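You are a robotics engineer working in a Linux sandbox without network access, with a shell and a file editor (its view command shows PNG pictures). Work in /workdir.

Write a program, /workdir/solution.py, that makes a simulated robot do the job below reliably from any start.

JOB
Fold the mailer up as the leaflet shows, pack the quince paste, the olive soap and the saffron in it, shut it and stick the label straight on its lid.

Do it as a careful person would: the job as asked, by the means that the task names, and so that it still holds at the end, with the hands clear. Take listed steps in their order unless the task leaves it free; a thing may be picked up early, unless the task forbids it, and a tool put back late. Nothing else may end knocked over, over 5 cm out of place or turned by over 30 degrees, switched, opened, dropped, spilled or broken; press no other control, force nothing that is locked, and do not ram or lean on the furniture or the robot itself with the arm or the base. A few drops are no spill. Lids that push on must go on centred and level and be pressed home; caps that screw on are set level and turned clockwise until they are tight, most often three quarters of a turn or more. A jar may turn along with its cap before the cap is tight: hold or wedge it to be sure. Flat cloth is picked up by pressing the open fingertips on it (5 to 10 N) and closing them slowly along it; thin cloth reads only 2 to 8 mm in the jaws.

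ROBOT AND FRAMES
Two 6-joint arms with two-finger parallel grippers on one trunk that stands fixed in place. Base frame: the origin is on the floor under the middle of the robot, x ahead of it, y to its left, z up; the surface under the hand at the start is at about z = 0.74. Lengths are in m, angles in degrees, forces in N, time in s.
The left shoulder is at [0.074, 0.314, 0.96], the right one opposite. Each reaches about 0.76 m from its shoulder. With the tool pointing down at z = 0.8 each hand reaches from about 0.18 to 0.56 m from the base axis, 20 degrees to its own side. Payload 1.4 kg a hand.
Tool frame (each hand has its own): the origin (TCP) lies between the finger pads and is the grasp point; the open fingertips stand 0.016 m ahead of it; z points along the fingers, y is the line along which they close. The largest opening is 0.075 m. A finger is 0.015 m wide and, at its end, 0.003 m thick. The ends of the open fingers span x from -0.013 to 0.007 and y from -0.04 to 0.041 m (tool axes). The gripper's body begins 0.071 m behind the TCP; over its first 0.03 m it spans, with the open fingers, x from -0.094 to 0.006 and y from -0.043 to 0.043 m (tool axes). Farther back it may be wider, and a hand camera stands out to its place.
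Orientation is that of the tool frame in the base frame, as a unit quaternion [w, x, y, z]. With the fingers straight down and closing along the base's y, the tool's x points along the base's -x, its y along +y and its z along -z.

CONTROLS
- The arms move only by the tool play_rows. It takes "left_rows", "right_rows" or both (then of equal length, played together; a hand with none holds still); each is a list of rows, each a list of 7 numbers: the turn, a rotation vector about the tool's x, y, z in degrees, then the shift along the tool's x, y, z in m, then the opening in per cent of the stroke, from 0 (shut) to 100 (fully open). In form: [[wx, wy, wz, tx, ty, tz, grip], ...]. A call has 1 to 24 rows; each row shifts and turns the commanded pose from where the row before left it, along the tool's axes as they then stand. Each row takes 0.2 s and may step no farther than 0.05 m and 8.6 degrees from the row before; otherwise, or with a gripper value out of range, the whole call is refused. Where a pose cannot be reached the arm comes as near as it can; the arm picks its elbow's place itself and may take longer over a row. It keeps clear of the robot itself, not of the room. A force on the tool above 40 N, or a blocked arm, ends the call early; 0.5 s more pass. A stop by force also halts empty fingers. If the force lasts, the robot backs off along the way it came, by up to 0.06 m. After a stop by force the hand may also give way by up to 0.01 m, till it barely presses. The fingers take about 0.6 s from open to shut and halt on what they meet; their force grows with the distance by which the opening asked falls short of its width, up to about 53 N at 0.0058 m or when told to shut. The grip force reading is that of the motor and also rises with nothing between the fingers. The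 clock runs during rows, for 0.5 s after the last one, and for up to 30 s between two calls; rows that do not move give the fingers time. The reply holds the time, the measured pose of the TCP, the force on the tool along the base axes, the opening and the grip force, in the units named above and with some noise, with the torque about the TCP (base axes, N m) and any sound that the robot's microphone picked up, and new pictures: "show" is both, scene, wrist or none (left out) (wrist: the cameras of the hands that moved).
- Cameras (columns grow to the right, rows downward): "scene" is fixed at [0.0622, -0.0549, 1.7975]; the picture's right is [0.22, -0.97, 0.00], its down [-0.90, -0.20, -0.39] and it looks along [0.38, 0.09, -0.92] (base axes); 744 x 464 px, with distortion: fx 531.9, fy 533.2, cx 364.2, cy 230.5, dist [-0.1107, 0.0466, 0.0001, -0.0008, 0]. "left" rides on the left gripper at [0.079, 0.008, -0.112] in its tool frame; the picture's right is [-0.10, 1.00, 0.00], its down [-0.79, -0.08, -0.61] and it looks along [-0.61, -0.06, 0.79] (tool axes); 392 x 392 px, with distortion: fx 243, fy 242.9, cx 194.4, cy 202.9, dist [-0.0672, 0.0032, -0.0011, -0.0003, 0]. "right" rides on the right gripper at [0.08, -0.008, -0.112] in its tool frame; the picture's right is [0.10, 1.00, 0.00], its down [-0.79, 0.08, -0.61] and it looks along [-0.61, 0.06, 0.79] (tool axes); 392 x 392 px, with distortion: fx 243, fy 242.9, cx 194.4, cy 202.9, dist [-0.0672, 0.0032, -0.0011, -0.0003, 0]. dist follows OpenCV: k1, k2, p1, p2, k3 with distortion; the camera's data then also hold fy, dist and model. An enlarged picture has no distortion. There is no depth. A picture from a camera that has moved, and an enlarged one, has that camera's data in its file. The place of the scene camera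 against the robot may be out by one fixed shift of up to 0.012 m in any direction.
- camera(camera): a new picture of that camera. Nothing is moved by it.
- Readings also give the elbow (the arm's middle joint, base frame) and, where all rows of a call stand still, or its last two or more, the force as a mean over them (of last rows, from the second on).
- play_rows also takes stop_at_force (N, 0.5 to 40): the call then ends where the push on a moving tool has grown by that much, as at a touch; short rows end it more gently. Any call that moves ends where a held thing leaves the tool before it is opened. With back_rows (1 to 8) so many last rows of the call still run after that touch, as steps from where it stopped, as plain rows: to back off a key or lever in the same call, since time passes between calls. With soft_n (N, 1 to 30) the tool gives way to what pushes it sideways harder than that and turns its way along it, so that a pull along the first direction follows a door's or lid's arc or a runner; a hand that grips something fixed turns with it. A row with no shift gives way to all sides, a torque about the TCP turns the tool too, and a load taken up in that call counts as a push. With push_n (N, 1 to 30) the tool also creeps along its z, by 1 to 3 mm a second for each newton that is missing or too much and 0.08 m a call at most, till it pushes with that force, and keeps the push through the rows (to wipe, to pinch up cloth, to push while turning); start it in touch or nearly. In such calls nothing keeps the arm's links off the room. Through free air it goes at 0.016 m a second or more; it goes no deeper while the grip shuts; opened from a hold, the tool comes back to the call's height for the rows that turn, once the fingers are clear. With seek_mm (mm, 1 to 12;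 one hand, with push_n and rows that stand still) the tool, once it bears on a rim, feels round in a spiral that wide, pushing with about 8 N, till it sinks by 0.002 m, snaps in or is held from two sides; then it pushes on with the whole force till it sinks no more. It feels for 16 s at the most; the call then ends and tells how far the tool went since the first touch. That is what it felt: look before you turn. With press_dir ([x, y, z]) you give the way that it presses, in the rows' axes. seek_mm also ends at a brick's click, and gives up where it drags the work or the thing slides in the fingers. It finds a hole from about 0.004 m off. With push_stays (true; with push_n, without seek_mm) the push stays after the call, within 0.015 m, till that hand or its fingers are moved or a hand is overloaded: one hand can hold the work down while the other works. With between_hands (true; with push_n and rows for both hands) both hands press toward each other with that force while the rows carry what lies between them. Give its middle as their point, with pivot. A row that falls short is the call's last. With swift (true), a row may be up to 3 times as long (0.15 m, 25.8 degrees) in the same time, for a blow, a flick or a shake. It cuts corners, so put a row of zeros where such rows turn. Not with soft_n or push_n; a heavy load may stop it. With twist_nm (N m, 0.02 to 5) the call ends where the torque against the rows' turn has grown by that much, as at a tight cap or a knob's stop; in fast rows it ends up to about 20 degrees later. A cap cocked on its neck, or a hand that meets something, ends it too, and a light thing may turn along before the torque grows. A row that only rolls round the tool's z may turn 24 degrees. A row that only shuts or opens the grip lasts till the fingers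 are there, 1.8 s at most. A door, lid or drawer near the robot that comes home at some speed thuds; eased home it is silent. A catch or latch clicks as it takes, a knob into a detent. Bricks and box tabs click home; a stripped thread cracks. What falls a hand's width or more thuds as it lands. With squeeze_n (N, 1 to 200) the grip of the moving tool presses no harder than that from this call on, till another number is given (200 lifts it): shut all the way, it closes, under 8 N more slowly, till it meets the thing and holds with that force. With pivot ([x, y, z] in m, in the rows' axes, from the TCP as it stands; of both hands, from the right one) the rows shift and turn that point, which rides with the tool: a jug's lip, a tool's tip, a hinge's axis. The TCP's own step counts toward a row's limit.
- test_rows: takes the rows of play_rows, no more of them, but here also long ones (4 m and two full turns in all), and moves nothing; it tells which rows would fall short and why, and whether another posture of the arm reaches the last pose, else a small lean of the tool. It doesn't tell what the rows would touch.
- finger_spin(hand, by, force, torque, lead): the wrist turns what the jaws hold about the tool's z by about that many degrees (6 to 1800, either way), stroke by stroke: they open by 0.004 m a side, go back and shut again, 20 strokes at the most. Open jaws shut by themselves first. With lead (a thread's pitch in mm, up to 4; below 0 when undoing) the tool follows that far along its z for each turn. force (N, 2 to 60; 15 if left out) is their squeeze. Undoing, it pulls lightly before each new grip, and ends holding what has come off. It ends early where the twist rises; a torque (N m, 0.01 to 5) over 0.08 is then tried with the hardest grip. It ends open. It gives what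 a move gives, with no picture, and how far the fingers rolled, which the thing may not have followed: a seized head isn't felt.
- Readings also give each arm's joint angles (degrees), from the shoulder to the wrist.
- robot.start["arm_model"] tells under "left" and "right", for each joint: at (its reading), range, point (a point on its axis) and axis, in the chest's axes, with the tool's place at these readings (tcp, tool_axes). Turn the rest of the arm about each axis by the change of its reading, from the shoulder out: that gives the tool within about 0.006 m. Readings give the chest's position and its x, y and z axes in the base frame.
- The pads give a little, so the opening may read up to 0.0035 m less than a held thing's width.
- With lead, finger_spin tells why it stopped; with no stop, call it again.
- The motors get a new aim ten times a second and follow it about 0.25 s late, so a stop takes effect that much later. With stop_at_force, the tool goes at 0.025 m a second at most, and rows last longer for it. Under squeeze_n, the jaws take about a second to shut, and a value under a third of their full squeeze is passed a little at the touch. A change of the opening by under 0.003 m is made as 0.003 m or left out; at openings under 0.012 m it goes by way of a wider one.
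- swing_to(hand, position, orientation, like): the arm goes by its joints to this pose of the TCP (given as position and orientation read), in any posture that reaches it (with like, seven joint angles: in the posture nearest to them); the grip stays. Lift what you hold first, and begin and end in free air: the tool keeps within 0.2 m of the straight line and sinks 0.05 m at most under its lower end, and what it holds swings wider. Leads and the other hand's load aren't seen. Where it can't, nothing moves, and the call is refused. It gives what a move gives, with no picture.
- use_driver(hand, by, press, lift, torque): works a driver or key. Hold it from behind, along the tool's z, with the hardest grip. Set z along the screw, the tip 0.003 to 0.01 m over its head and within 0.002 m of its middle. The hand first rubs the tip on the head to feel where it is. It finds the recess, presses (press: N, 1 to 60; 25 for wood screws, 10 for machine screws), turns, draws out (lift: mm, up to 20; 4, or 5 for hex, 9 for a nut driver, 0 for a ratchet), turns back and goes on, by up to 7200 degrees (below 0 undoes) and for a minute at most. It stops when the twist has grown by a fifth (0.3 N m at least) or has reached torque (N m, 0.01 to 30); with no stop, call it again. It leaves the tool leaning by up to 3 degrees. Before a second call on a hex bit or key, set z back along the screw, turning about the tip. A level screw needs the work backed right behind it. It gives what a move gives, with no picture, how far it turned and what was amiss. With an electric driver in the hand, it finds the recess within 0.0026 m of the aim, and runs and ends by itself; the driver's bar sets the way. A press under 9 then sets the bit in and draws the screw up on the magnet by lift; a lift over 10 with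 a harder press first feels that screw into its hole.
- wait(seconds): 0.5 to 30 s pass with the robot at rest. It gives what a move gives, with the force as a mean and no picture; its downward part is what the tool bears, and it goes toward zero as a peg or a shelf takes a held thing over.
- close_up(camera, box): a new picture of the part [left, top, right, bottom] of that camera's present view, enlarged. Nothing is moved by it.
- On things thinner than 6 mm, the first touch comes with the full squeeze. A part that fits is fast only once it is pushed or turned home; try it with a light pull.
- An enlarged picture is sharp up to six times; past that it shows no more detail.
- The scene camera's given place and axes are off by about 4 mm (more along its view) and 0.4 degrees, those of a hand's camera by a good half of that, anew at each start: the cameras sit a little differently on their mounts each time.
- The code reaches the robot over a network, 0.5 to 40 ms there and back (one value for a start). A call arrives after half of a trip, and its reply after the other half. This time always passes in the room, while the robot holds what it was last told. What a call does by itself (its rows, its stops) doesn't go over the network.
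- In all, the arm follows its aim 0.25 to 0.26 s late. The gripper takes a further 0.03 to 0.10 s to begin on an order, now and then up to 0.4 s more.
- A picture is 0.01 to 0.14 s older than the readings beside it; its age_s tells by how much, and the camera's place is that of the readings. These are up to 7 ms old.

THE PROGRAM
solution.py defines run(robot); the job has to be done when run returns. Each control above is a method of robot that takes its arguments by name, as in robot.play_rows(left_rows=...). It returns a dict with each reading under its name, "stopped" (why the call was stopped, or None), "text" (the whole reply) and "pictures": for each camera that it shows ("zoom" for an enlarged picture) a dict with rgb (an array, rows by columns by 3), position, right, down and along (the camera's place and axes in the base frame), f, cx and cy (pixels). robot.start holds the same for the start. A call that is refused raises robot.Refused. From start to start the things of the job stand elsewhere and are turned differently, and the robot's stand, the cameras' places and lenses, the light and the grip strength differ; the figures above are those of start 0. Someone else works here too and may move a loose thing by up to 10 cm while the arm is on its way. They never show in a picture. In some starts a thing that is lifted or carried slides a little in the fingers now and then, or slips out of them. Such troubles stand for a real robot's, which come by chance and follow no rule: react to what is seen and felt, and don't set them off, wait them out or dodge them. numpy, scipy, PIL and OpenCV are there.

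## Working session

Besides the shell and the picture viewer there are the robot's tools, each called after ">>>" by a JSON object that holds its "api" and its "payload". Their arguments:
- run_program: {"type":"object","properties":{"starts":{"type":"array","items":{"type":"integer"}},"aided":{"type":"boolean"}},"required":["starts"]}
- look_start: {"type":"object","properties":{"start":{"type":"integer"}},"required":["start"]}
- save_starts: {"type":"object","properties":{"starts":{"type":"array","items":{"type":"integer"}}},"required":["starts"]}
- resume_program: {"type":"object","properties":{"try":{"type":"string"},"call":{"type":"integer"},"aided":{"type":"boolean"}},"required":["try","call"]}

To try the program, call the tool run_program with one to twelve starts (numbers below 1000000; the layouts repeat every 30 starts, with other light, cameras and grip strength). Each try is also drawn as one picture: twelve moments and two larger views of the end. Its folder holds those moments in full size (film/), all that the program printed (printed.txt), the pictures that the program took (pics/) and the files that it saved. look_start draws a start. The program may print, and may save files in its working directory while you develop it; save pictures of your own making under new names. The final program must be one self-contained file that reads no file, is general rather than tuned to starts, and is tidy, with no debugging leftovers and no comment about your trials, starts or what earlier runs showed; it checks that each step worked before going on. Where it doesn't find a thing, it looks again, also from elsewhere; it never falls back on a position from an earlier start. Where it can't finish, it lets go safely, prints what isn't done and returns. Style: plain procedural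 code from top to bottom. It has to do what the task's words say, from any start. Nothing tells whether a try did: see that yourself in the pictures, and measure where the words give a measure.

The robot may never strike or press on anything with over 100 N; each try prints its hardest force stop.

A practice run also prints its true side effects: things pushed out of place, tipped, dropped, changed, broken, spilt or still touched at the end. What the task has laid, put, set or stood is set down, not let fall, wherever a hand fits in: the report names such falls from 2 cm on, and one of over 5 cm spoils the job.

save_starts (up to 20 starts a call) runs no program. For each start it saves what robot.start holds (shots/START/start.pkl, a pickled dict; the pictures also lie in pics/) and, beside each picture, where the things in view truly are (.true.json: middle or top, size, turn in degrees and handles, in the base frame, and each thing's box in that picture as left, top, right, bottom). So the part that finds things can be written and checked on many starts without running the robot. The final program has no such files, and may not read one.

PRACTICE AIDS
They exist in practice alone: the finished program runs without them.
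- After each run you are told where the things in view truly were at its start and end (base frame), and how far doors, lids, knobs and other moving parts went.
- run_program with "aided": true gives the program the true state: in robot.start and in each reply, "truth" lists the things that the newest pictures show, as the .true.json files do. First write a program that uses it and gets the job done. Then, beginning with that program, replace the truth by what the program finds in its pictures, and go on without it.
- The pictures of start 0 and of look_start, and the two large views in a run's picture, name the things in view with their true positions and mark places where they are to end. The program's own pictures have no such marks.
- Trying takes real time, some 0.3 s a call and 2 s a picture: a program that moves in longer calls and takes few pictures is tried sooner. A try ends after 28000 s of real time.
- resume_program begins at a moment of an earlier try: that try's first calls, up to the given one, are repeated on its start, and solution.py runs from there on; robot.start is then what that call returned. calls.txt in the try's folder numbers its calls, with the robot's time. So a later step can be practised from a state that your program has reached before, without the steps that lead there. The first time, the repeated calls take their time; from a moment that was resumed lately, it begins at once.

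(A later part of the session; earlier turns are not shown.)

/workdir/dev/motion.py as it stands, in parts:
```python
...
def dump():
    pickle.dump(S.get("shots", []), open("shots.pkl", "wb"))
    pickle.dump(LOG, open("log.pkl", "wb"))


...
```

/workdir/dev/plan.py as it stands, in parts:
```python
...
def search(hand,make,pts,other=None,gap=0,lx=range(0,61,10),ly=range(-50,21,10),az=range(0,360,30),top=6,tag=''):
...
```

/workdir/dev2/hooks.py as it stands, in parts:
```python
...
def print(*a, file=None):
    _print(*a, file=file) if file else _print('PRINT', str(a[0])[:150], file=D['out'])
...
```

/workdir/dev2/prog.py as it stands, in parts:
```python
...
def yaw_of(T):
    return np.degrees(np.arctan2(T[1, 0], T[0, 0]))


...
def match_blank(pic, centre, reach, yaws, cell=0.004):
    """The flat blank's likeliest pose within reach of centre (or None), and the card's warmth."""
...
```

```bash
cd /workdir; sed -n 1,140p src/6_fold.py
```

```text
# ---------------------------------------------------------------- laying the blank out

WORK_PLACES = [level(x, y, 0) for x in (0.41, 0.395) for y in (0.10, 0.08, 0.12)]
MOST_TURN = 48
ROOM = cv2.distanceTransform(1 - blank_mask(0, 0.4, 0.002), cv2.DIST_L2, 5) * 0.002
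FINGERS = np.array([(x, y, -d) for d in np.arange(0, 0.07, 0.002) for x in np.linspace(0.006, -0.008 - 0.67 * d, 5)
                    for y in np.array([-1, 1]) * np.interp(d, [0, 0.03, 0.07], [0.003, 0.007, 0.022])])


def room_round(M, obstacles):
    """How near the flat blank at M comes to the obstacles."""
    cells = apply(np.linalg.inv(M), obstacles)[:, 1::-1] / 0.002 + 200
    return ROOM[tuple(np.int32(np.clip(cells, 0, 400)).T)].min()


def next_place(home, obstacles):
    """Where one stroke should take the blank: on towards home, and clear of the obstacles."""
    def cost(goal):
        lack = sum(max(margin - room_round(M, obstacles), 0) for M in between(S["M"], goal, 5))
        distance, angle = apart(goal, home)
        return 4 * lack + distance * np.interp(angle, [10, 40], [1, 0.4]) + 0.003 * angle
    margin = np.clip(room_round(home, obstacles) - 0.002, 0.002, 0.02)
    yaw = yaw_of(S["M"])
    turns = np.clip(-yaw, -MOST_TURN, MOST_TURN) * np.array([1, 0.6, 0.3, 0])
    goals = [level(x, y, yaw + turn) for x in np.arange(0.32, 0.48, 0.015) for y in np.arange(0.0, 0.21, 0.02)
             for turn in turns]
    return min((goal for goal in goals if apart(S["M"], goal)[0] < 0.13), key=cost)


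def drag(goal, force=8):
    """Slides and turns the blank with a fingertip of each hand pressed on it; as they slip, they turn farther."""
    start, turn = S["M"], np.clip(1.5 * yaw_of(np.linalg.inv(S["M"]) @ goal), -MOST_TURN, MOST_TURN)
    goal = level(*goal[:2, 3], yaw_of(start) + turn)
    ahead, down, ways = np.clip(0.38 - min(start[0, 3], goal[0, 3]), 0, 0.05), [], []
    for hand in HANDS:
        spot = start[:3, :3].T @ rot(UP, 12 - turn / 2) @ [ahead, -0.095 * SIGN[hand], CARD / 2]
        points = np.array([apply(M, spot) for M in [start, *between(start, goal, 8)]])
        out = (points - shoulder(hand)) * [1, 1, 0]
        lean = max(0.1, 3 * (np.linalg.norm(out, axis=1).max() - 0.44))
        R = tool_axes(lean * unit(out.mean(0)) + 0.1 * SIGN[hand] * Y - UP, -X)
        down.append(resting(frame(R, points[0])))
        ways.append([(resting(frame(R, b)), force * (0.55 * start[:3, :3].T @ unit(b - a) - UP))
                     for a, b in zip(points, points[1:])])
    fly("left", *(raised(T, 0.04) for T in down), gap=0.0)
    go("left", *([T, (T, -force * UP)] for T in down))
    go("left", *ways, step=0.012, hold=2)
    go("left", *([aimed(hand), raised(aimed(hand), 0.04)] for hand in HANDS), step=0.02)
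    park()


def lies_near(M, distance, angle):
    return np.all(np.less(apart(S["M"], M), (distance, angle)))


def lay_out():
    """Brings the blank to the work place, its lid to the left, and refines the arms' calibration there."""
    obstacles = np.vstack([find_leaflet(), *(rim(*thing) for thing in S["things"].values())])
    home = min(WORK_PLACES, key=lambda M: apart(M, WORK_PLACES[0])[0] - 4 * min(room_round(M, obstacles), 0.014))
    find_blank()
    for _ in range(14):
        goal = next_place(home, obstacles)
        if lies_near(home, 0.015, 7) or lies_near(goal, 0.015, 7):
            break
        drag(goal)
        if find_blank() and lies_near(home, 0.03, 10):
            break
    require(lies_near(home, 0.03, 10), "the blank can't be brought to the work place")
    for hand in HANDS:
        sight(hand, VIEWS[3:])


# ---------------------------------------------------------------- the front and back walls

def press(hand, spot, pointing, force, via=(0, -0.02, 0.06), camera=-X):
    """Holds the card down with the shut fingers."""
    T = resting(at(spot, pointing, camera))
    fly(hand, shifted(T, via), gap=0.0)
    go(hand, [raised(T, 0.01), T, (raised(T, -0.001), -force * UP)], step=0.015)


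def clear_of_body(hand, x):
    """This place across the blank, or one farther out if the blank lies so near that the arm would meet the robot."""
    return x + np.clip(0.395 + S[hand]["errors"][6] - S["M"][0, 3], 0, 0.04)


def unpress(hand, via=(0, -0.02, 0.07)):
    T = aimed(hand)
    go(hand, [T, raised(T, 0.012), shifted(T, via)], step=0.025)


def against(name, angles, spot, R):
    """The pose in which the shut fingers just touch the panel's outer face at spot, and the way into that face."""
    F = panel_frames({**S["angles"], **angles})[name]
    points = FINGERS @ (F[:3, :3].T @ R).T + [*spot, 0]
    depth = max(p[2] for p in points if within(name, p)) + CARD / 2
    return S["M"] @ frame(R, apply(F, [*spot, -depth])), F[:3, 2]


def sweep(name, spot, keys, axes, step=8):
    """A way that pushes a panel round its crease; each key is its angle, the force and what `axes` takes."""
    keys, way = np.array(keys, float), []
    for a, b in zip(keys, keys[1:]):
        for angle, force, *attitude in np.linspace(a, b, int(abs(b[0] - a[0]) / step) + 2)[bool(way):]:
            T, inward = against(name, {name: angle}, spot, axes(*attitude))
            way.append((T, force * inward))
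    return way


def break_crease(name, along, length, hand="left", angle=55):
    """Lifts a flat flap: one finger pins its crease, the other grips its edge, and the hand rolls over."""
    _, point, axis, _ = PANELS[name]
    out, crease = np.cross(UP, axis), point + along * X
    pointing, arm = -UP - 0.05 * out, S[hand]
    inner = -np.sign(tool_axes(pointing, -X)[:, 1] @ out)

    def astride(gap, height):
        return finger(at(crease + (gap / 2 - 0.0005) * out + height * UP, pointing, -X), x=-0.001)

    def rolled(degrees):
        load = np.interp(degrees, [20, 45], [1, 0.55]) * (-22 * UP - out)
        return turned(astride(length, 0), crease - 0.002 * out, axis, degrees), load
    wide = min(length + 0.011, STROKE)
    fly(hand, astride(wide - 0.007, 0.03), gap=wide)
    arm["contact"] = np.array([-0.001, 0, 0])
    low = astride(wide - 0.007, 0)
    go(hand, [raised(low, 0.007), raised(low, 0.003), low, (low, -UP), (low, -12 * UP)])
    arm["contact"] = np.array([-0.001, inner * length / 4, 0])
    go(hand, (astride(length, 0), -14 * UP), gap=0.0, squeeze_n=8, hold=2)
    go(hand, rolled(0), squeeze_n=12, hold=2)
    arm["contact"] = np.array([-0.001, inner * (length / 2 + 0.002), 0])
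    go(hand, [rolled(b) for b in (0, 3, 6, 9, 12, 14)])
    go(hand, [rolled(b) for b in (14, 14, 17, 20, 23, 26, 30, *np.linspace(35, angle, 4))], squeeze_n=18, hold=3)
    go(hand, turned(astride(length + 0.008, 0.003), crease, axis, angle), gap=STROKE, squeeze_n=200, hold=1)
    arm["contact"] = np.zeros(3)
    fly(hand, turned(astride(length + 0.008, 0.06), crease, axis, angle / 2))
    stand_by()


def fold(name, usual, least, action, tries=3):
    """Repeats the action till the crease is seen to rest at the least angle; `usual` is where it is looked for."""
```

```bash
cd /workdir; sed -n 1,260p src/3_vision.py; ls runs/114_start230 runs/114_start230/pics | head -70
```

```text
# ---------------------------------------------------------------- pictures

def project(pic, points):
    d = np.asarray(points, float) - pic["position"]
    z = np.maximum(d @ pic["along"], 1e-3)
    x, y = d @ pic["right"] / z, d @ pic["down"] / z
    if "dist" in pic:
        k1, k2, p1, p2, k3 = pic["dist"]
        r2 = np.minimum(x * x + y * y, 2.5)
        k = 1 + r2 * (k1 + r2 * (k2 + r2 * k3))
        x, y = x * k + 2 * p1 * x * y + p2 * (r2 + 2 * x * x), y * k + p1 * (r2 + 2 * y * y) + 2 * p2 * x * y
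    return np.stack([pic["cx"] + pic["f"] * x, pic["cy"] + pic.get("fy", pic["f"]) * y], -1)


def small_move(x):
    return frame(Rotation.from_rotvec(x[:3]).as_matrix(), x[3:6])


def camera_frame(pic):
    axes = np.column_stack([pic["right"], pic["down"], pic["along"]])
    return frame(Rotation.from_matrix(axes).as_matrix(), pic["position"])


def placed(pic, C):
    return {**pic, "right": C[:3, 0], "down": C[:3, 1], "along": C[:3, 2], "position": C[:3, 3]}


def snapshot(camera, box=None):
    """A new picture with its log colours, its camera put where the calibration says it stands."""
    if box is None:
        pause(1)
        pic = call("camera", camera=camera)["pictures"][camera]
    else:
        pic = call("close_up", camera=camera, box=[float(v) for v in box])["pictures"]["zoom"]
    pic = {**pic, "log": np.log(cv2.GaussianBlur(np.float32(pic["rgb"]), (0, 0), 0.7) + 4), "camera": camera}
    if camera == "scene":
        return placed(pic, S["scene"]["correction"] @ camera_frame(pic))
    pic.update(read=read_joints(camera), mount=np.linalg.inv(read_pose(camera) @ TIP) @ camera_frame(pic))
    return placed(pic, pose(camera) @ pic["mount"] @ small_move(S[camera]["errors"][9:]))


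def scene_of(points, margin=0.02):
    """An enlarged scene picture that holds these points."""
    whole = placed(S["scene"], S["scene"]["correction"] @ camera_frame(S["scene"]))
    px = project(whole, points)
    size = np.array(whole["rgb"].shape[1::-1], float)
    half = size / 2 * np.clip(((np.ptp(px, axis=0) + 2 * margin * whole["f"]) / size).max(), 1 / 6, 1)
    middle = np.clip((px.min(0) + px.max(0)) / 2, half, size - half)
    return snapshot("scene", np.r_[middle - half, middle + half])


def sample(image, px):
    px = np.asarray(px, np.float32)
    rows = px.reshape(-1, px.shape[-2], 2)
    values = cv2.remap(image, rows[..., 0], rows[..., 1], cv2.INTER_LINEAR, borderValue=(np.nan,) * 3)
    return values.reshape(px.shape[:-1] + image.shape[2:])


def from_above(pic, centre, half, z, cell):
    """Log colours of the plane z on a square grid whose columns run along x and rows along y, and that grid."""
    ticks = np.arange(-half, half + cell / 2, cell)
    x, y = np.meshgrid(centre[0] + ticks, centre[1] + ticks)
    grid = np.stack([x, y, np.full_like(x, z)], -1)
    ahead = (grid - pic["position"]) @ pic["along"] > 0.02
    return np.where(ahead[..., None], sample(pic["log"], project(pic, grid)), np.nan), grid


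def warmth(log):
    """Near zero on the robot and on paper, more on the card, most on the wood."""
    return log[..., 0] - log[..., 2]


def viewing(hand, target, lean=(0.1, 0.0), roll=0, distance=0.39):
    """A pose from which the hand's camera sees the target; lean is along and across the arm's line."""
    out = np.r_[target[:2], 0] - shoulder(hand)
    along = lean[0] + max(0.0, 2.6 * (np.linalg.norm(out) - 0.42))
    R = tool_axes(along * unit(out) + lean[1] * SIGN[hand] * np.cross(UP, unit(out)) - UP,
                  rot(UP, SIGN[hand] * roll) @ -out)
    return frame(R, target - R @ (np.array([0.08, 0, -0.128]) + distance * np.array([-0.4, 0, 0.92])))


# ---------------------------------------------------------------- the flat blank, and calibrating on it

FINGERTIPS = np.array([(0.006, 0.0393, -0.0003), (0.006, -0.0393, -0.0003)])
ARM_PRIOR = np.r_[[3.0] * 6, [0.015] * 3, [0.004] * 3, 0.0015, 0.0015, 0.0025]
VIEWS = [((0.1, 0.0), 0), ((0.35, 0.4), 60), ((0.45, 0.0), -70), ((0.1, 0.5), 15), ((0.5, -0.1), 75), ((0.3, 0.3), -40)]


def match_blank(pic, centre, reach, yaws, cell=0.004):
    """The flat blank's likeliest pose within reach of centre (or None), and the card's warmth."""
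    log, grid = from_above(pic, centre, 0.32 + reach, TABLE + CARD, cell)
    warm = warmth(log)
    lit = np.nan_to_num(log[..., 0]) > np.percentile(pic["log"][..., 0], 75) - 1.0
    counts, edges = np.histogram(warm[lit], np.arange(-0.5, 2.5, 0.02))
    counts = cv2.GaussianBlur(np.float32(counts)[None], (0, 0), 2)[0]
    peaks = [edges[i] + 0.01 for i in range(len(counts))
             if counts[i] == counts[max(i - 5, 0):i + 6].max() > 0.04 * counts.max()]
    best, found = 0.0, (None, None)
    for card in peaks:
        like = np.where(lit, np.exp(-((warm - card) / 0.13) ** 2), 0)
        wood = np.where(lit, np.clip((warm - card - 0.12) / 0.12, 0, 1), 0)
        for yaw in yaws if wood.sum() > 0.1 * lit.sum() else ():
            inside = blank_mask(yaw, 0.32, cell)
            ring = cv2.dilate(inside, np.ones((13, 13), np.uint8)) - inside
            score = cv2.matchTemplate(np.float32(like - wood), np.float32(inside) - ring, cv2.TM_CCORR)
            _, peak, _, (col, row) = cv2.minMaxLoc(score / (inside.sum() + ring.sum()))
            if peak > best:
                best, found = peak, (level(*grid[row + len(ring) // 2, col + len(ring) // 2, :2], yaw), card)
    return found


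def outline_edges(pic, M, card, span):
    """Where the blank's cut edge shows within span pixels of its place: points, pixel normals and pixels."""
    px = project(pic, apply(M, OUTLINE))
    along = project(pic, apply(M, OUTLINE + 0.001 * np.cross(UP, OUTWARD))) - px
    normal = along[:, ::-1] * [-1, 1] / (np.linalg.norm(along, axis=1)[:, None] + 1e-9)
    steps = np.arange(-span - 2, span + 2.01, 0.5)
    log = sample(pic["log"], px[:, None] + steps[None, :, None] * normal[:, None])
    warm, lit = warmth(log), log[..., 0] > np.percentile(pic["log"][..., 0], 75) - 1.0
    like = np.exp(-((warm - card) / 0.16) ** 2) * lit
    score = np.nan_to_num(np.clip(like[:, :-6] - like[:, 6:], 0, 1) * (warm[:, 6:] > warm[:, :-6]) * lit[:, 6:])
    weight = score ** 4 * (np.abs(np.arange(score.shape[1]) - score.argmax(1)[:, None]) < 5)
    offset = weight @ steps[3:-3] / (weight.sum(1) + 1e-9)
    seen = (score.max(1) > 0.4) & ((apply(M, OUTLINE) - pic["position"]) @ pic["along"] > 0.05)
    return OUTLINE[seen], normal[seen], (px + offset[:, None] * normal)[seen]


def misfit(pic, M, edges):
    points, normal, px = edges
    return ((project(pic, apply(M, points)) - px) * normal).sum(1)


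def fit_blank(pic, M, card, spans, tilt):
    """The blank's pose refined on its outline, or None; the camera's attitude may be out by `tilt` radians."""
    x, prior = np.zeros(6), np.array([tilt, tilt, 0.2, 0.05, 0.05, 0.2 * tilt])
    for span in spans:
        edges = outline_edges(pic, M @ small_move(x), card, span)
        if len(edges[0]) < 40:
            return None
        x = least_squares(lambda x: np.r_[misfit(pic, M @ small_move(x), edges), x / prior], x,
                          loss="cauchy", f_scale=max(span / 6, 0.6), x_scale=prior).x
    M = M @ small_move(x)
    shown = sample(pic["log"], project(pic, apply(M, OUTLINE)))[:, 0] > np.percentile(pic["log"][..., 0], 75) - 0.8
    return M if (np.abs(misfit(pic, M, edges)) < 1.2).sum() > 0.6 * max(shown.sum(), 80) else None


def spot_blank(tilt):
    """The flat blank's pose as the scene camera shows it; an arm that may hide it is moved."""
    table = np.array([(x, y, TABLE) for x in (0.15, 0.78) for y in (-0.3, 0.45)])
    for height in (0.0, 0.1, -0.1):
        if height:
            fly("left", *(raised(parked(hand), height) for hand in HANDS), hold=1)
        M, card = match_blank(scene_of(table, 0), (0.43, 0.08), 0.24, range(0, 360, 6))
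        seen = None if M is None else fit_blank(scene_of(apply(M, OUTLINE)), M, card, (16, 8, 4, 3), tilt)
        if seen is not None:
            S["card"]["scene"] = card
            return seen
    raise Trouble("the flat mailer is not to be seen")


def find_blank():
    """Looks for the flat blank and tells whether it lies where it was thought to."""
    before, seen = S["M"], spot_blank(0.002)
    S["M"] = level(*seen[:2, 3], yaw_of(seen))
    return np.all(np.less(apart(before, S["M"]), (0.002, 0.7)))


def fingertip_pixels(pictures, expected):
    """The open fingers' ends in a hand's pictures, where they alone stay dark; None if they aren't clear."""
    grey = np.float32(np.percentile([pic["rgb"][..., 0] for pic in pictures], 75, axis=0))
    found = []
    for u, v in expected:
        patch = cv2.resize(cv2.getRectSubPix(grey, (41, 41), (float(u), float(v) + 6)), None, fx=4, fy=4)
        dark, light = np.percentile(patch, [5, 70])
        _, parts = cv2.connectedComponents(np.uint8(patch < (dark + light) / 2))
        rows, cols = np.nonzero(parts == np.bincount(parts[-1], minlength=2)[1:].argmax() + 1)
        if light < 1.8 * dark or not len(rows) or rows.min() == 0:
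            return None
        found.append((u + (cols[rows < rows.min() + 12].mean() - 81.5) / 4, v + 6 + (rows.min() - 81.5) / 4))
    return np.array(found)


def calibrate(hand):
    """Fits the arm's errors to its sightings of the blank, and tells how badly each of them agrees."""
    arm, first = S[hand], S[hand]["sightings"][0][0]
    tips = fingertip_pixels([s[0] for s in arm["sightings"]], project(placed(first, first["mount"]), FINGERTIPS))
    flexed = [pic["read"] + FLEX * torques(hand, pic["read"], NO_FORCE, 1.0) for pic, _, _ in arm["sightings"]]

    def residuals(x):
        out = [x / ARM_PRIOR]
        for q, (pic, seen, M) in zip(flexed, arm["sightings"]):
            C = shift(x[6:9]) @ chain(hand, q + x[:6])[0] @ TIP @ pic["mount"] @ small_move(x[9:])
            D = np.linalg.inv(M) @ C @ np.linalg.inv(camera_frame(pic)) @ seen
            out += [D[:3, 3] / 0.001, rotvec(D[:3, :3]) / 0.25]
        if tips is not None:
            out.append(np.ravel(project(placed(first, first["mount"] @ small_move(x[9:])), FINGERTIPS) - tips) / 0.7)
        return np.concatenate(out)
    fit = least_squares(residuals, arm["errors"], x_scale=ARM_PRIOR)
    arm.update(aim=arm["aim"] + fit.x[:6] - arm["errors"][:6], errors=fit.x)
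    return np.abs(fit.fun[15:15 + 6 * len(flexed)]).reshape(-1, 6).max(1)


def sight(hand, views):
    """Calibrates an arm on views of the flat blank; views of a blank that has moved meanwhile are taken again."""
    sightings, kept = S[hand]["sightings"], len(S[hand]["sightings"])
    for _ in range(3):
        for lean, roll in views:
            T = viewing(hand, apply(S["M"], 0.03 * Y), lean, roll)
            if best_joints(hand, T)[1] > 1:
                continue
            fly(hand, T, gap=STROKE)
            pic = snapshot(hand)
            M, card = match_blank(pic, S["M"][:2, 3], 0.06, yaw_of(S["M"]) + np.arange(-9, 10, 3))
            seen = None if M is None else fit_blank(pic, M, card, (24, 16, 10, 6, 3, 3), 0.08)
            if seen is not None:
                S["card"][hand] = card
                sightings.append((pic, seen, S["M"]))
                calibrate(hand)
        fly(hand, parked(hand), hold=1)
        if not find_blank():
            del sightings[kept:]
        elif len(sightings) >= kept + 2:
            break
        else:
            views = VIEWS
    require(len(sightings) >= 2, f"the {hand} camera doesn't show the mailer")
    while (misses := calibrate(hand)).max() > 5 and len(sightings) > 2:
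        sightings.pop(misses.argmax())


def survey():
    """Takes the flat blank for the measure of all things: the scene camera and both arms are set by it."""
    park()
    seen = spot_blank(0.01)
    S["M"] = level(*seen[:2, 3], yaw_of(seen))
    S["scene"]["correction"] = S["M"] @ np.linalg.inv(seen)
    for hand in HANDS:
        sight(hand, VIEWS[:3])


# ---------------------------------------------------------------- the cartons and the label

HEIGHTS = {**dict.fromkeys(CARTONS, TABLE), "label": TABLE + 0.075}
FEEDER = shift([0, 0.041, -0.075])


def ramp(value, low, high):
    return np.clip((np.nan_to_num(value, nan=low) - low) / (high - low), 0, 1)


def likeness(name, log, pic):
    """How much these log colours look like the thing's, from 0 to 1."""
    wood = pic["log"][::4, ::4][warmth(pic["log"][::4, ::4]) > 0.55]
    wood = np.median(wood, axis=0) if len(wood) else np.array([5.0, 4.65, 4.2])
    red, yellow, light = log[..., 0] - log[..., 1], log[..., 1] - log[..., 2], log[..., 0] - wood[0]
    if name == "quince paste":
        return ramp(yellow - wood[1] + wood[2], 0.15, 0.3) * ramp(red, 0.2, 0.3) * ramp(light, -0.9, -0.6)
    if name == "olive soap":
        return ramp(yellow - red, 0.25, 0.4) * ramp(-red, -0.1, 0.0) * ramp(light, -1.8, -1.4)
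    if name == "saffron":
runs/114_start230:
S0.pkl
S105.pkl
S108.pkl
S128.pkl
S148.pkl
S149.pkl
S174.pkl
S175.pkl
S200.pkl
S201.pkl
S220.pkl
S52.pkl
calls.txt
calls_log.txt
film
film.png
log.pkl
log.txt
pics
printed.txt
shots.pkl
solution.py

runs/114_start230/pics:
000_left.json
000_left.png
000_right.json
000_right.png
000_scene.json
000_scene.png
003_zoom.json
003_zoom.png
004_zoom.json
004_zoom.png
009_left.json
009_left.png
014_left.json
014_left.png
019_left.json
019_left.png
022_zoom.json
022_zoom.png
023_zoom.json
023_zoom.png
027_zoom.json
027_zoom.png
028_zoom.json
028_zoom.png
031_zoom.json
031_zoom.png
032_zoom.json
032_zoom.png
037_right.json
037_right.png
042_right.json
042_right.png
047_right.json
047_right.png
050_zoom.json
050_zoom.png
051_zoom.json
051_zoom.png
052_zoom.json
052_zoom.png
054_zoom.json
054_zoom.png
055_zoom.json
055_zoom.png
056_zoom.json
```

```bash
cd /workdir; cat > /tmp/b230.py <<'EOF'
import sys,pickle; sys.path[:0]=['/workdir/dev2']
import prog as P
from prog import *
shots=pickle.load(open('/workdir/runs/114_start230/shots.pkl','rb'))
def load(s):
    p=dict(s['pic']); p['rgb']=cv2.imdecode(p['rgb'],1); p['log']=np.log(cv2.GaussianBlur(np.float32(p['rgb']),(0,0),0.7)+4); return p
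sel=[s for s in shots if 'spot_blank' in s['fn']]
ims=[]
for a,b in zip(sel,sel[1:]):
    pass
for i,s in enumerate(sel):
    p=load(s); print(i,s['n'],p['f'].__round__(),s['fn'][-4:],end=' ')
    if p['f']<800:
        M,card=match_blank(p,(0.43,0.08),0.24,range(0,360,6)); print(None if M is None else (M[:2,3].round(3),round(yaw_of(M))),card,end='')
    print()
    if s['n']>=138 and len(ims)<2: ims.append(p['rgb'][...,::-1])
cv2.imwrite('/tmp/x.png',np.hstack(ims))
EOF
python3 /tmp/b230.py
```

```text
0 3 811 ['traced', 'survey', 'spot_blank', 'scene_of'] 
1 4 1562 ['traced', 'survey', 'spot_blank', 'scene_of'] 
2 19 809 ['find_blank', 'find_blank', 'spot_blank', 'scene_of'] 
3 20 1563 ['find_blank', 'find_blank', 'spot_blank', 'scene_of'] 
4 23 809 ['find_blank', 'find_blank', 'spot_blank', 'scene_of'] 
5 24 1506 ['find_blank', 'find_blank', 'spot_blank', 'scene_of'] 
6 27 809 ['find_blank', 'find_blank', 'spot_blank', 'scene_of'] 
7 28 1550 ['find_blank', 'find_blank', 'spot_blank', 'scene_of'] 
8 43 809 ['find_blank', 'find_blank', 'spot_blank', 'scene_of'] 
9 44 1550 ['find_blank', 'find_blank', 'spot_blank', 'scene_of'] 
10 107 809 ['find_blank', 'find_blank', 'spot_blank', 'scene_of'] 
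11 108 1550 ['find_blank', 'find_blank', 'spot_blank', 'scene_of'] 
12 119 809 ['find_blank', 'find_blank', 'spot_blank', 'scene_of'] 
13 120 1410 ['find_blank', 'find_blank', 'spot_blank', 'scene_of'] 
14 123 809 ['find_blank', 'find_blank', 'spot_blank', 'scene_of'] 
15 124 1509 ['find_blank', 'find_blank', 'spot_blank', 'scene_of'] 
16 127 809 ['find_blank', 'find_blank', 'spot_blank', 'scene_of'] 
17 128 1410 ['find_blank', 'find_blank', 'spot_blank', 'scene_of'] 
18 139 809 ['find_blank', 'find_blank', 'spot_blank', 'scene_of'] 
19 140 1548 ['find_blank', 'find_blank', 'spot_blank', 'scene_of'] 
20 143 809 ['find_blank', 'find_blank', 'spot_blank', 'scene_of'] 
21 144 1509 ['find_blank', 'find_blank', 'spot_blank', 'scene_of'] 
22 147 809 ['find_blank', 'find_blank', 'spot_blank', 'scene_of'] 
23 148 1556 ['find_blank', 'find_blank', 'spot_blank', 'scene_of'] 
24 165 809 ['find_blank', 'find_blank', 'spot_blank', 'scene_of'] 
25 166 1548 ['find_blank', 'find_blank', 'spot_blank', 'scene_of'] 
26 169 809 ['find_blank', 'find_blank', 'spot_blank', 'scene_of'] 
27 170 1509 ['find_blank', 'find_blank', 'spot_blank', 'scene_of'] 
28 173 809 ['find_blank', 'find_blank', 'spot_blank', 'scene_of'] 
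29 174 1560 ['find_blank', 'find_blank', 'spot_blank', 'scene_of'] 
30 191 809 ['find_blank', 'find_blank', 'spot_blank', 'scene_of'] 
31 192 1548 ['find_blank', 'find_blank', 'spot_blank', 'scene_of'] 
32 195 809 ['find_blank', 'find_blank', 'spot_blank', 'scene_of'] 
33 196 1510 ['find_blank', 'find_blank', 'spot_blank', 'scene_of'] 
34 199 809 ['find_blank', 'find_blank', 'spot_blank', 'scene_of'] 
35 200 1556 ['find_blank', 'find_blank', 'spot_blank', 'scene_of'] 
```

View /tmp/x.png

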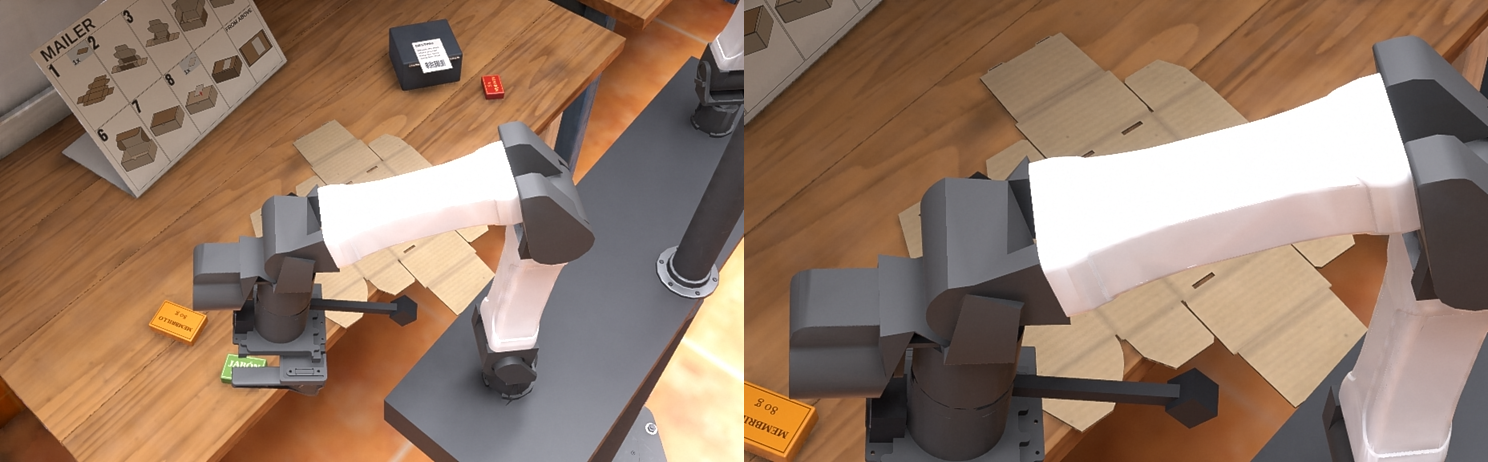

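```bash
cd /workdir; sed -n 260,414p src/3_vision.py; cat > /tmp/cam.py <<'EOF'
import pickle,numpy as np
for k in range(30):
    st=pickle.load(open(f'/workdir/shots/{k}/start.pkl','rb')); p=st['pictures']['scene']
    print(k,np.round(p['position'],2).tolist(),end='; ')
EOF
python3 /tmp/cam.py
```

```text
    if name == "saffron":
        return ramp(red - yellow, 0.1, 0.3) * ramp(red, 0.35, 0.45) * ramp(light, -1.4, -1.0)
    grey = ramp(-warmth(log), -0.4, -0.25)
    return grey * (ramp(light, -0.1, 0.15) if name == "label" else ramp(-light, 0.1, 0.4))


def filled(shape, px):
    """A mask of the pixels' convex hull."""
    hull = cv2.convexHull(np.int32(np.clip(px, -4e3, 4e3) * 16))
    return cv2.fillConvexPoly(np.zeros(shape, np.uint8), hull, 1, shift=4)


def arms_in(pic, links, thickness):
    """A mask of where so many links of each arm, from the shoulder on, may stand in a scene picture."""
    mask, block = np.zeros(pic["log"].shape[:2], np.uint8), corners(thickness) - thickness / 2 * UP
    for hand in HANDS:
        points = np.vstack([chain(hand, joints(hand))[1][:5] + S[hand]["errors"][6:9], pose(hand)[:3, 3]])
        for a, b in zip(points[:links], points[1:]):
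            mask |= filled(mask.shape, project(pic, np.vstack([a + block, b + block])))
    return mask


def climb(score, x, steps, rounds):
    """Raises score(x) by trying each number up and down by its step, and halves the steps `rounds` times."""
    x, best = np.array(x, float), score(x)
    for scale in 0.5 ** np.arange(rounds):
        for _ in range(8):
            before = best
            for move in np.vstack([np.diag(steps), -np.diag(steps)]) * scale:
                if (value := score(x + move)) > best:
                    x, best = x + move, value
            if best == before:
                break
    return x, best


def stances(name):
    """The thing's length, width and height as it lies flat and, for a carton, as it stands on a side or an end."""
    a, b, c = SIZES[name]
    return [(a, b, c), (a, c, b), (b, c, a)] if name in CARTONS else [(a, b, c)]


def match_thing(name, pic, centre, reach, cell=0.003):
    """The thing's likeliest pose within reach of centre, or None."""
    log, grid = from_above(pic, centre, reach + 0.12, HEIGHTS[name] + 0.8 * SIZES[name][2], cell)
    like = cv2.morphologyEx(np.float32(likeness(name, log, pic)), cv2.MORPH_CLOSE, np.ones((3, 3)))
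    best, found, n = 0.25, None, round(0.12 / cell)
    for yaw in range(0, 360 if name == "label" else 180, 12):
        def mask(thing, T=np.eye(4)):
            return filled((2 * n + 1,) * 2, apply(level(0, 0, yaw) @ T, corners(SIZES[thing]))[:, :2] / cell + n)
        inside = mask(name)
        ring = cv2.dilate(inside, np.ones((11, 11), np.uint8)) - cv2.dilate(inside, np.ones((5, 5), np.uint8))
        score = cv2.matchTemplate(like, np.float32(inside / inside.sum() - 1.5 * ring / ring.sum()), cv2.TM_CCORR)
        if name == "label":
            dark = mask("feeder", FEEDER) * (1 - inside) - 0.3 * ring * (1 - mask("feeder", FEEDER))
            dark = np.float32(dark / np.maximum(dark, 0).sum())
            score *= cv2.matchTemplate(np.float32(likeness("feeder", log, pic)), dark, cv2.TM_CCORR).clip(0)
        _, peak, _, (col, row) = cv2.minMaxLoc(score)
        if peak > best:
            best, found = peak, level(*grid[row + n, col + n, :2], yaw, HEIGHTS[name])
    return found


def fit_thing(name, pic, T, least=0.75):
    """The thing's pose and stance refined on its colour, or None if less than that share of it shows."""
    width = int(np.ptp(project(pic, apply(T, corners(SIZES[name]))), axis=0).max() / 10) | 1
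    like = cv2.morphologyEx(np.float32(likeness(name, pic["log"], pic)), cv2.MORPH_CLOSE, np.ones((width, width)))

    def pixels(x, size):
        return project(pic, apply(T @ level(*x, 0), corners(size)))

    def cover(x, size):
        mask = filled(like.shape, pixels(x, size))
        return (cv2.mean(like, mask)[0] - 0.45) * cv2.countNonZero(mask) * (1 if size == SIZES[name] else 0.92)
    fits = [(*climb(lambda x: cover(x, size), (0, 0, turn), (0.004, 0.004, 5), 5), size) for size in stances(name)
            for turn in ((0,) if size == SIZES[name] else (0, 90))]
    x, _, size = max(fits, key=lambda fit: fit[1])
    px, T = pixels(x, size), T @ level(*x, 0)
    whole = np.all((px > -2) & (px < np.add(like.shape[::-1], 2))) and cv2.mean(like, filled(like.shape, px))[0] > least
    return (T, size) if whole and (name in CARTONS or stands_out(name, pic, T)) else None


def stands_out(name, pic, T, times=3):
    """Whether so many times more of the thing's colour shows at T than beside it; glare may wash out its top."""
    like = likeness(name, pic["log"], pic)
    near, far = (filled(like.shape, project(pic, apply(T, corners(np.add(SIZES[name], (margin, margin, 0))))))
                 for margin in (0.014, 0.05))
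    return like[near > 0].sum() > max(0.05 * near.sum(), times * like[far > near].sum())


def unmistakable(name, pic, T, size):
    """Whether the thing lies flat and alone and shows print on its top, as furniture of its colour does not."""
    top = corners(np.multiply(size, (0.6, 0.6, 0))) + size[2] * UP
    green = pic["log"][filled(pic["log"].shape[:2], project(pic, apply(T, top))) > 0, 1]
    return size == SIZES[name] and green.std() > 0.04 and stands_out(name, pic, T, 16)


def look_from_above(name, centre, reach):
    """The thing's pose and stance if the scene camera leaves no doubt of them, and the likeliest place for it."""
    area = apply(shift([*centre, TABLE]), corners([2 * reach, 2 * reach, 0.08]))
    T = match_thing(name, scene_of(area, 0), centre, reach)
    if T is None:
        return None, []
    pic = scene_of(apply(T, corners(SIZES[name])), 0.04)
    seen = fit_thing(name, pic, T)
    return seen if seen and unmistakable(name, pic, *seen) else None, [T[:2, 3]]


def look_with(hand, name, centre, reach):
    """The thing's pose and stance if the hand's camera leaves no doubt of them or shows them twice, else None."""
    found = seen = None
    for lean in ((0.1, 0.0), (0.1, 0.4), (0.45, 0.0)):
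        views = [T for roll in (0, 70) if fits(hand, T := viewing(hand, np.r_[centre, TABLE], lean, roll), STROKE)]
        if found or not views:
            continue
        fly(hand, views[0], gap=STROKE)
        pic = snapshot(hand)
        T = match_thing(name, pic, centre, reach)
        if T is None:
            break
        earlier, seen, centre, reach = seen, fit_thing(name, pic, T), T[:2, 3], 0.06
        if seen and (unmistakable(name, pic, *seen) or earlier and apart(earlier[0], seen[0])[0] < 0.012):
            found = seen
    fly(hand, parked(hand), hold=1)
    return found


def find(name):
    """Finds a carton or the label with the scene camera, or else with the hands' cameras."""
    known = [S["things"][name][0][:2, 3]] if name in S["things"] else []
    seen, hints = None, []
    for centre, reach in [*((centre, 0.13) for centre in known), ((0.47, 0.08), 0.56)]:
        if not seen:
            seen, hint = look_from_above(name, centre, reach)
            hints += hint
    stations = [(0.38, 0.44), (0.56, 0.36), (0.3, 0.22), (0.3, -0.1), (0.55, -0.15), (0.4, -0.28)]
    for centre in known + hints + stations[::1 if name in CARTONS[:2] else -1]:
        seen = seen or look_with("left" if centre[1] > 0.05 else "right", name, centre, 0.2)
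    require(seen, f"the {name} is not to be seen")
    S["things"][name] = seen
    if name == "label":
        S["things"]["feeder"] = seen[0] @ FEEDER, SIZES["feeder"]
    return seen[0]


def find_leaflet():
    """Points on the table where the white leaflet begins, beyond the place of work."""
    pic = scene_of(apply(shift([0.7, 0.15, TABLE]), corners([0.3, 0.7, 0])), 0)
    log, grid = from_above(pic, (0.9, 0.15), 0.32, TABLE, 0.008)
    white = (warmth(log) < S["card"]["scene"] - 0.2) & (log[..., 0] > np.median(pic["log"][..., 0]) - 0.35)
    white &= sample(np.float32(arms_in(pic, 5, 0.16)), project(pic, grid)) < 0.5
    white = cv2.morphologyEx(np.uint8(white), cv2.MORPH_OPEN, np.ones((2, 2)))
    return grid[(white > 0) & (grid[..., 0] < 0.8) & (grid[..., 1] > -0.05)]


0 [0.06, -0.05, 1.8]; 1 [0.08, -0.2, 1.8]; 2 [0.22, 0.03, 1.82]; 3 [0.06, -0.11, 2.13]; 4 [0.29, 0.01, 1.81]; 5 [0.3, -0.07, 1.83]; 6 [0.25, 0.19, 1.82]; 7 [0.17, 0.01, 1.78]; 8 [0.25, -0.11, 1.8]; 9 [0.14, -0.15, 1.72]; 10 [0.16, 0.09, 2.18]; 11 [0.09, 0.17, 2.14]; 12 [0.32, -0.07, 1.78]; 13 [0.21, -0.05, 1.89]; 14 [0.17, -0.38, 2.05]; 15 [0.16, 0.71, 1.52]; 16 [0.09, 0.36, 2.19]; 17 [0.28, -0.19, 1.84]; 18 [0.23, -0.13, 1.79]; 19 [0.36, -0.04, 1.81]; 20 [0.32, -0.1, 1.81]; 21 [0.3, -0.09, 1.81]; 22 [0.31, 0.28, 1.81]; 23 [0.21, 0.35, 1.77]; 24 [0.3, -0.1, 1.82]; 25 [0.2, -0.24, 1.75]; 26 [0.37, -0.14, 1.82]; 27 [0.14, -0.11, 1.79]; 28 [0.24, -0.55, 1.66]; 29 [0.27, 0.03, 1.75]; 
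```

```bash
cd /workdir; cat src/4_fit.py; grep -n "park()\|parked(" src/*.py | cut -c1-140
```

```text
# ---------------------------------------------------------------- seeing how far the mailer is folded

def panel_map():
    """The number of the panel that covers each square millimetre of the flat blank; its origin is in the middle."""
    numbers = np.full((601, 601), 255, np.uint8)
    for k, panel in enumerate(PANELS.values()):
        cv2.fillPoly(numbers, [np.int32(np.round(np.array(panel[3]) * 1000 + 300))], k)
    return numbers


def panel_under(points):
    return PANEL_MAP[tuple(np.moveaxis(np.clip(np.int32(points[..., 1::-1] * 1000 + 300.5), 0, 600), -1, 0))]


PANEL_MAP = panel_map()
SLABS = [np.array([(x, y, z) for x, y in panel[3] for z in (-CARD / 2, CARD / 2)]) for panel in PANELS.values()]
SLAB_PANEL = np.repeat(np.arange(len(SLABS)), [len(slab) for slab in SLABS])


def edge_samples():
    """Points on the cut edges and the creases with their outward normals and their panels; the cut edges come first."""
    cut = len(OUTLINE)
    points, normals = [OUTLINE * [1, 1, 0]], [OUTWARD]
    for parent, point, axis, outline in PANELS.values():
        edge, outward = border(outline, 0.005)
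        if parent and not parent.endswith("top"):
            on_crease = np.linalg.norm(np.cross(edge - point, axis), axis=1) < 0.0006
            points.append(edge[on_crease])
            normals.append(outward[on_crease])
    points, normals = np.vstack(points), np.vstack(normals)
    return points, normals, panel_under(points - 0.002 * normals) % len(PANELS), np.arange(len(points)) < cut


EDGE, EDGE_OUTWARD, EDGE_PANEL, IS_CUT = edge_samples()
EDGE_ALONG = np.cross(UP, EDGE_OUTWARD)


def on_panels(frames, numbers, points):
    return np.einsum("nij,nj->ni", frames[numbers, :3, :3], points) + frames[numbers, :3, 3]


def frames_at(M, angles):
    return M @ np.array(list(panel_frames(angles).values()))


def mailer_points(angles):
    return on_panels(frames_at(S["M"], angles), SLAB_PANEL, np.vstack(SLABS))


def with_evidence(pic):
    """Adds to a picture where it shows card (1) or table (-1), how its edges run, and the dark flutes of cut card."""
    log, scale = pic["log"], pic["f"] / np.linalg.norm(S["M"][:3, 3] - pic["position"]) / 1000
    warm, mask = warmth(log) - S["card"][pic["camera"]], silhouette(pic, frames_at(S["M"], S["angles"]))
    wood = (cv2.dilate(mask, np.ones((81, 81))) > mask) & (warm > 0.15) & (warm < 0.65)
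    red, green, blue = cv2.split(cv2.GaussianBlur(log, (0, 0), 0.7) - np.median(log[wood | ~wood.any()], axis=0))
    foreign = cv2.morphologyEx(np.uint8((warm < -0.2) | (warm > 0.65)), cv2.MORPH_OPEN, np.ones((3, 3)))
    if (hand := pic["camera"]) in HANDS:
        foreign |= filled(foreign.shape, project(pic, apply(pose(hand), finger_points(opening(hand)))))
    else:
        foreign |= arms_in(pic, 3, 0.06)
    known = 1 - cv2.dilate(foreign, np.ones((7, 7)))
    card = np.tanh(20 * (green - red) + 9 * (blue - green) - 2.2 * np.maximum(green, -0.4) - 1.8) * known
    flutes = cv2.morphologyEx(log[..., 1], cv2.MORPH_BLACKHAT, np.ones((max(int(4 * scale) | 1, 5),) * 2))
    flutes = cv2.GaussianBlur(np.minimum(flutes, 0.5) * known, (0, 0), 1.2 * scale) - 0.04 * known
    smooth = cv2.GaussianBlur(np.dstack([green, red - blue]), (0, 0), max(scale, 0.6))
    dx, dy = (cv2.Sobel(smooth, cv2.CV_32F, *order) / 8 * max(scale, 0.6) for order in ((1, 0), (0, 1)))
    strength = (dx * dx + dy * dy).sum(2)[..., None] + 0.04 ** 2
    edges = np.dstack([(dx * dx - dy * dy).sum(2), 2 * (dx * dy).sum(2)]) / strength
    return {**pic, "card": np.float32(card), "marks": np.float32(np.dstack([edges, flutes])), "scale": scale}


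def silhouette(pic, frames):
    px = np.int32(np.clip(project(pic, on_panels(frames, SLAB_PANEL, np.vstack(SLABS))), -4e3, 4e3) * 16)
    mask = np.zeros(pic["log"].shape[:2], np.uint8)
    for k in range(len(SLABS)):
        cv2.fillConvexPoly(mask, cv2.convexHull(px[SLAB_PANEL == k]), 1, shift=4)
    return mask


def agreement(pic, frames):
    """How well the picture bears out the mailer's silhouette and its visible edges, in square millimetres."""
    mask, points = silhouette(pic, frames), on_panels(frames, EDGE_PANEL, EDGE)
    local = (np.vstack([points, pic["position"]]) - frames[:, None, :3, 3]) @ frames[:, :3, :3]
    near, eye = local[:, :-1], local[:, -1:]
    part = np.clip(near[..., 2:] / (near[..., 2:] - eye[..., 2:] + 1e-9), 0, 1)
    crossed = panel_under(near + part * (eye - near)) == np.arange(len(SLABS))[:, None]
    shown = ~(crossed & (part[..., 0] > 0.006)).any(0)
    rays = (eye[EDGE_PANEL, 0] - EDGE)[shown]
    facing = np.maximum((rays * EDGE_OUTWARD[shown]).sum(1) / np.linalg.norm(rays, axis=1), 0) * IS_CUT[shown]
    px = project(pic, points[shown])
    u, v = (project(pic, on_panels(frames, EDGE_PANEL, EDGE + 0.001 * EDGE_ALONG)[shown]) - px).T / pic["scale"]
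    square, skew, flutes = np.nan_to_num(sample(pic["marks"], px)).T
    lined_up = (square * (v * v - u * u) - skew * 2 * u * v) / (np.hypot(u, v) + 1e-6)
    area = cv2.mean(pic["card"], mask)[0] * cv2.countNonZero(mask) / pic["scale"] ** 2
    return area + 20 * lined_up.sum() + 100 * flutes @ facing


def refine(score, x, spread, rounds):
    """Raises score(x) with tries from a cloud that moves to the best of them and takes their shape."""
    random, cloud = np.random.default_rng(0), np.diag(np.square(spread))
    for _ in range(rounds):
        best = np.array(sorted(random.multivariate_normal(x, cloud, 36), key=score)[-8:])
        x, cloud = best.mean(0), 0.75 * cloud + 0.25 * (best - x).T @ (best - x) / len(best)
    return x


def loose_creases():
    """The creases that have been bent and that no latched side holds fast."""
    fast = [name for side in S["latched"] for name in PANELS
            if name in ("front", "back") or name.startswith(side) and "wing" not in name]
    return [name for name in S["angles"] if name not in fast]


def fit_mailer(pictures, M, doubtful):
    """The mailer's pose and crease angles that agree best with the pictures; the doubtful ones may be far out."""
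    names = list(dict.fromkeys([*doubtful, *loose_creases()]))
    usual, sure = np.array([S["angles"][name] for name in names], float), np.arange(len(names)) >= len(doubtful)

    def state(x):
        return M @ level(*x[:2] / 1000, x[2], 0), {**S["angles"], **dict(zip(names, x[3:]))}

    def score(x):
        frames = frames_at(*state(x))
        return sum(agreement(pic, frames) for pic in pictures) - np.where(sure, 8, 2) @ np.abs(x[3:] - usual)
    x = climb(lambda x: score(np.r_[x, usual]), np.zeros(3), (20, 20, 8), 2)[0]
    x = refine(score, np.r_[x, usual], np.r_[5, 5, 2, np.where(sure, 3, 8)], 14)
    for k, name in enumerate(doubtful, 3):
        angles = range(-60 if name.endswith(("ear", "lid")) else -9, 112, 3)
        x = max([x, *(np.r_[x[:k], angle, x[k + 1:]] for angle in angles)], key=score)
    return state(refine(score, x, np.r_[1.5, 1.5, 0.7, np.where(sure, 2, 4)], 22))


def watching(hand):
    """Whether the hand is free and has the mailer before its camera."""
    x, y, z = apply(np.linalg.inv(pose(hand)), S["M"][:3, 3]) - [0.08, 0, -0.128]
    return hand not in (S["load"], S["held"] and S["held"][0]) and z > 0.15 and -0.9 < x / z < 0 and abs(y / z) < 0.6


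def mismatch(pictures, frames):
    """The share of the mailer's silhouette in which the pictures show the table."""
    shown = np.concatenate([pic["card"][silhouette(pic, frames) > 0] for pic in pictures])
    return (shown < -0.6).sum() / np.count_nonzero(shown) if np.count_nonzero(shown) > 3000 else 1.0


def see(creases=()):
    """Fits the mailer to new pictures; the named creases are thought to stand at these angles, but may be anywhere."""
    S["angles"].update(creases)
    for margin in (0.03, 0.06, 0.12):
        if S["held"]:
            follow()
        before, pictures = S["M"], [snapshot(hand) for hand in HANDS if watching(hand)]
        pictures = [with_evidence(pic) for pic in (*pictures, scene_of(mailer_points(S["angles"]), margin))]
        S["M"], S["angles"] = fit_mailer(pictures, before, list(creases))
        if S["held"]:
            hand, *grips = S["held"]
            S["held"] = hand, *(np.linalg.inv(S["M"]) @ before @ grip for grip in grips)
        if mismatch(pictures, frames_at(S["M"], S["angles"])) < 0.25 and apart(before, S["M"])[0] < 0.03:
            return
    raise Trouble("the mailer doesn't look as it should")
src/2_motion.py:322:def parked(hand):
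src/2_motion.py:327:def park():
src/2_motion.py:328:    fly("left", parked("left"), parked("right"), gap=STROKE, hold=1)
src/3_vision.py:152:            fly("left", *(raised(parked(hand), height) for hand in HANDS), hold=1)
src/3_vision.py:219:        fly(hand, parked(hand), hold=1)
src/3_vision.py:233:    park()
src/3_vision.py:383:    fly(hand, parked(hand), hold=1)
src/5_goods.py:116:            fly(hand, parked(hand), hold=1)
src/5_goods.py:137:    fly(hand, parked(hand), hold=1)
src/5_goods.py:163:    fly(hand, parked(hand), hold=1)
src/5_goods.py:182:            fly(hand, parked(hand), hold=1)
src/5_goods.py:222:    park()
src/5_goods.py:243:        park()
src/6_fold.py:48:    park()
src/7_close.py:12:    park()
src/7_close.py:236:    fly("right", parked("right"))
src/7_close.py:248:    park()
src/7_close.py:253:    park()
src/7_close.py:261:        park()
src/8_run.py:23:             for height in (0.27, 0.23, 0.19) for P in (T, standby(hand), parked(hand))]
src/8_run.py:24:    fly(hand, [high for high in highs if best_joints(hand, high)[1] < 1][:1] + [parked(hand)], hold=1)
```

```bash
cd /workdir; cat > /tmp/cam.py <<'EOF'
import json,glob,re,numpy as np,pickle
cams={}
for f in sorted(glob.glob('/workdir/runs/*_start*/pics/000_scene.json')):
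    k=int(re.search(r'start(\d+)',f).group(1)); j=json.load(open(f)); cams[k]=j
for k in range(30):
    cams[k]=json.load(open(f'/workdir/shots/{k}/pics/000_scene.json'))
print(len(cams)); 
for k,j in sorted(cams.items(),key=lambda kv:kv[1]['position'][1]):
    p=j['position']
    if abs(p[1])>0.24 or p[2]<1.7 or p[0]>0.45 or p[0]<0.05: print(k,np.round(p,2).tolist(),round(j['f']),end='; ')
P=np.array([j['position'] for j in cams.values()]); print(); print(P.min(0),P.max(0))
pickle.dump(cams,open('/tmp/cams.pkl','wb'))
EOF
python3 /tmp/cam.py
```

```text
108
95 [-0.18, -0.65, 2.19] 564; 28 [0.24, -0.55, 1.66] 396; 77 [0.2, -0.46, 1.7] 475; 14 [0.17, -0.38, 2.05] 549; 30 [0.08, -0.31, 2.12] 564; 73 [0.27, -0.31, 1.81] 400; 259 [0.25, -0.27, 1.79] 444; 205 [0.12, -0.25, 1.73] 537; 210 [0.02, -0.05, 2.15] 564; 220 [0.03, -0.04, 2.13] 564; 67 [0.04, 0.22, 2.12] 519; 52 [0.24, 0.25, 1.8] 355; 41 [0.24, 0.26, 1.78] 381; 22 [0.31, 0.28, 1.81] 343; 51 [0.31, 0.29, 1.79] 472; 232 [0.35, 0.3, 1.82] 346; 53 [0.24, 0.3, 1.79] 308; 23 [0.21, 0.35, 1.77] 314; 16 [0.09, 0.36, 2.19] 476; 203 [0.18, 0.37, 1.76] 318; 225 [0.21, 0.66, 1.58] 423; 15 [0.16, 0.71, 1.52] 480; 64 [-0.02, 0.72, 1.52] 452; 215 [0.28, 0.75, 1.45] 410; 230 [-0.12, 0.76, 1.87] 564; 96 [0.07, 1.2, 2.14] 564; 
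[-0.1826 -0.6546  1.4533] [0.3809 1.2009 2.1944]
```

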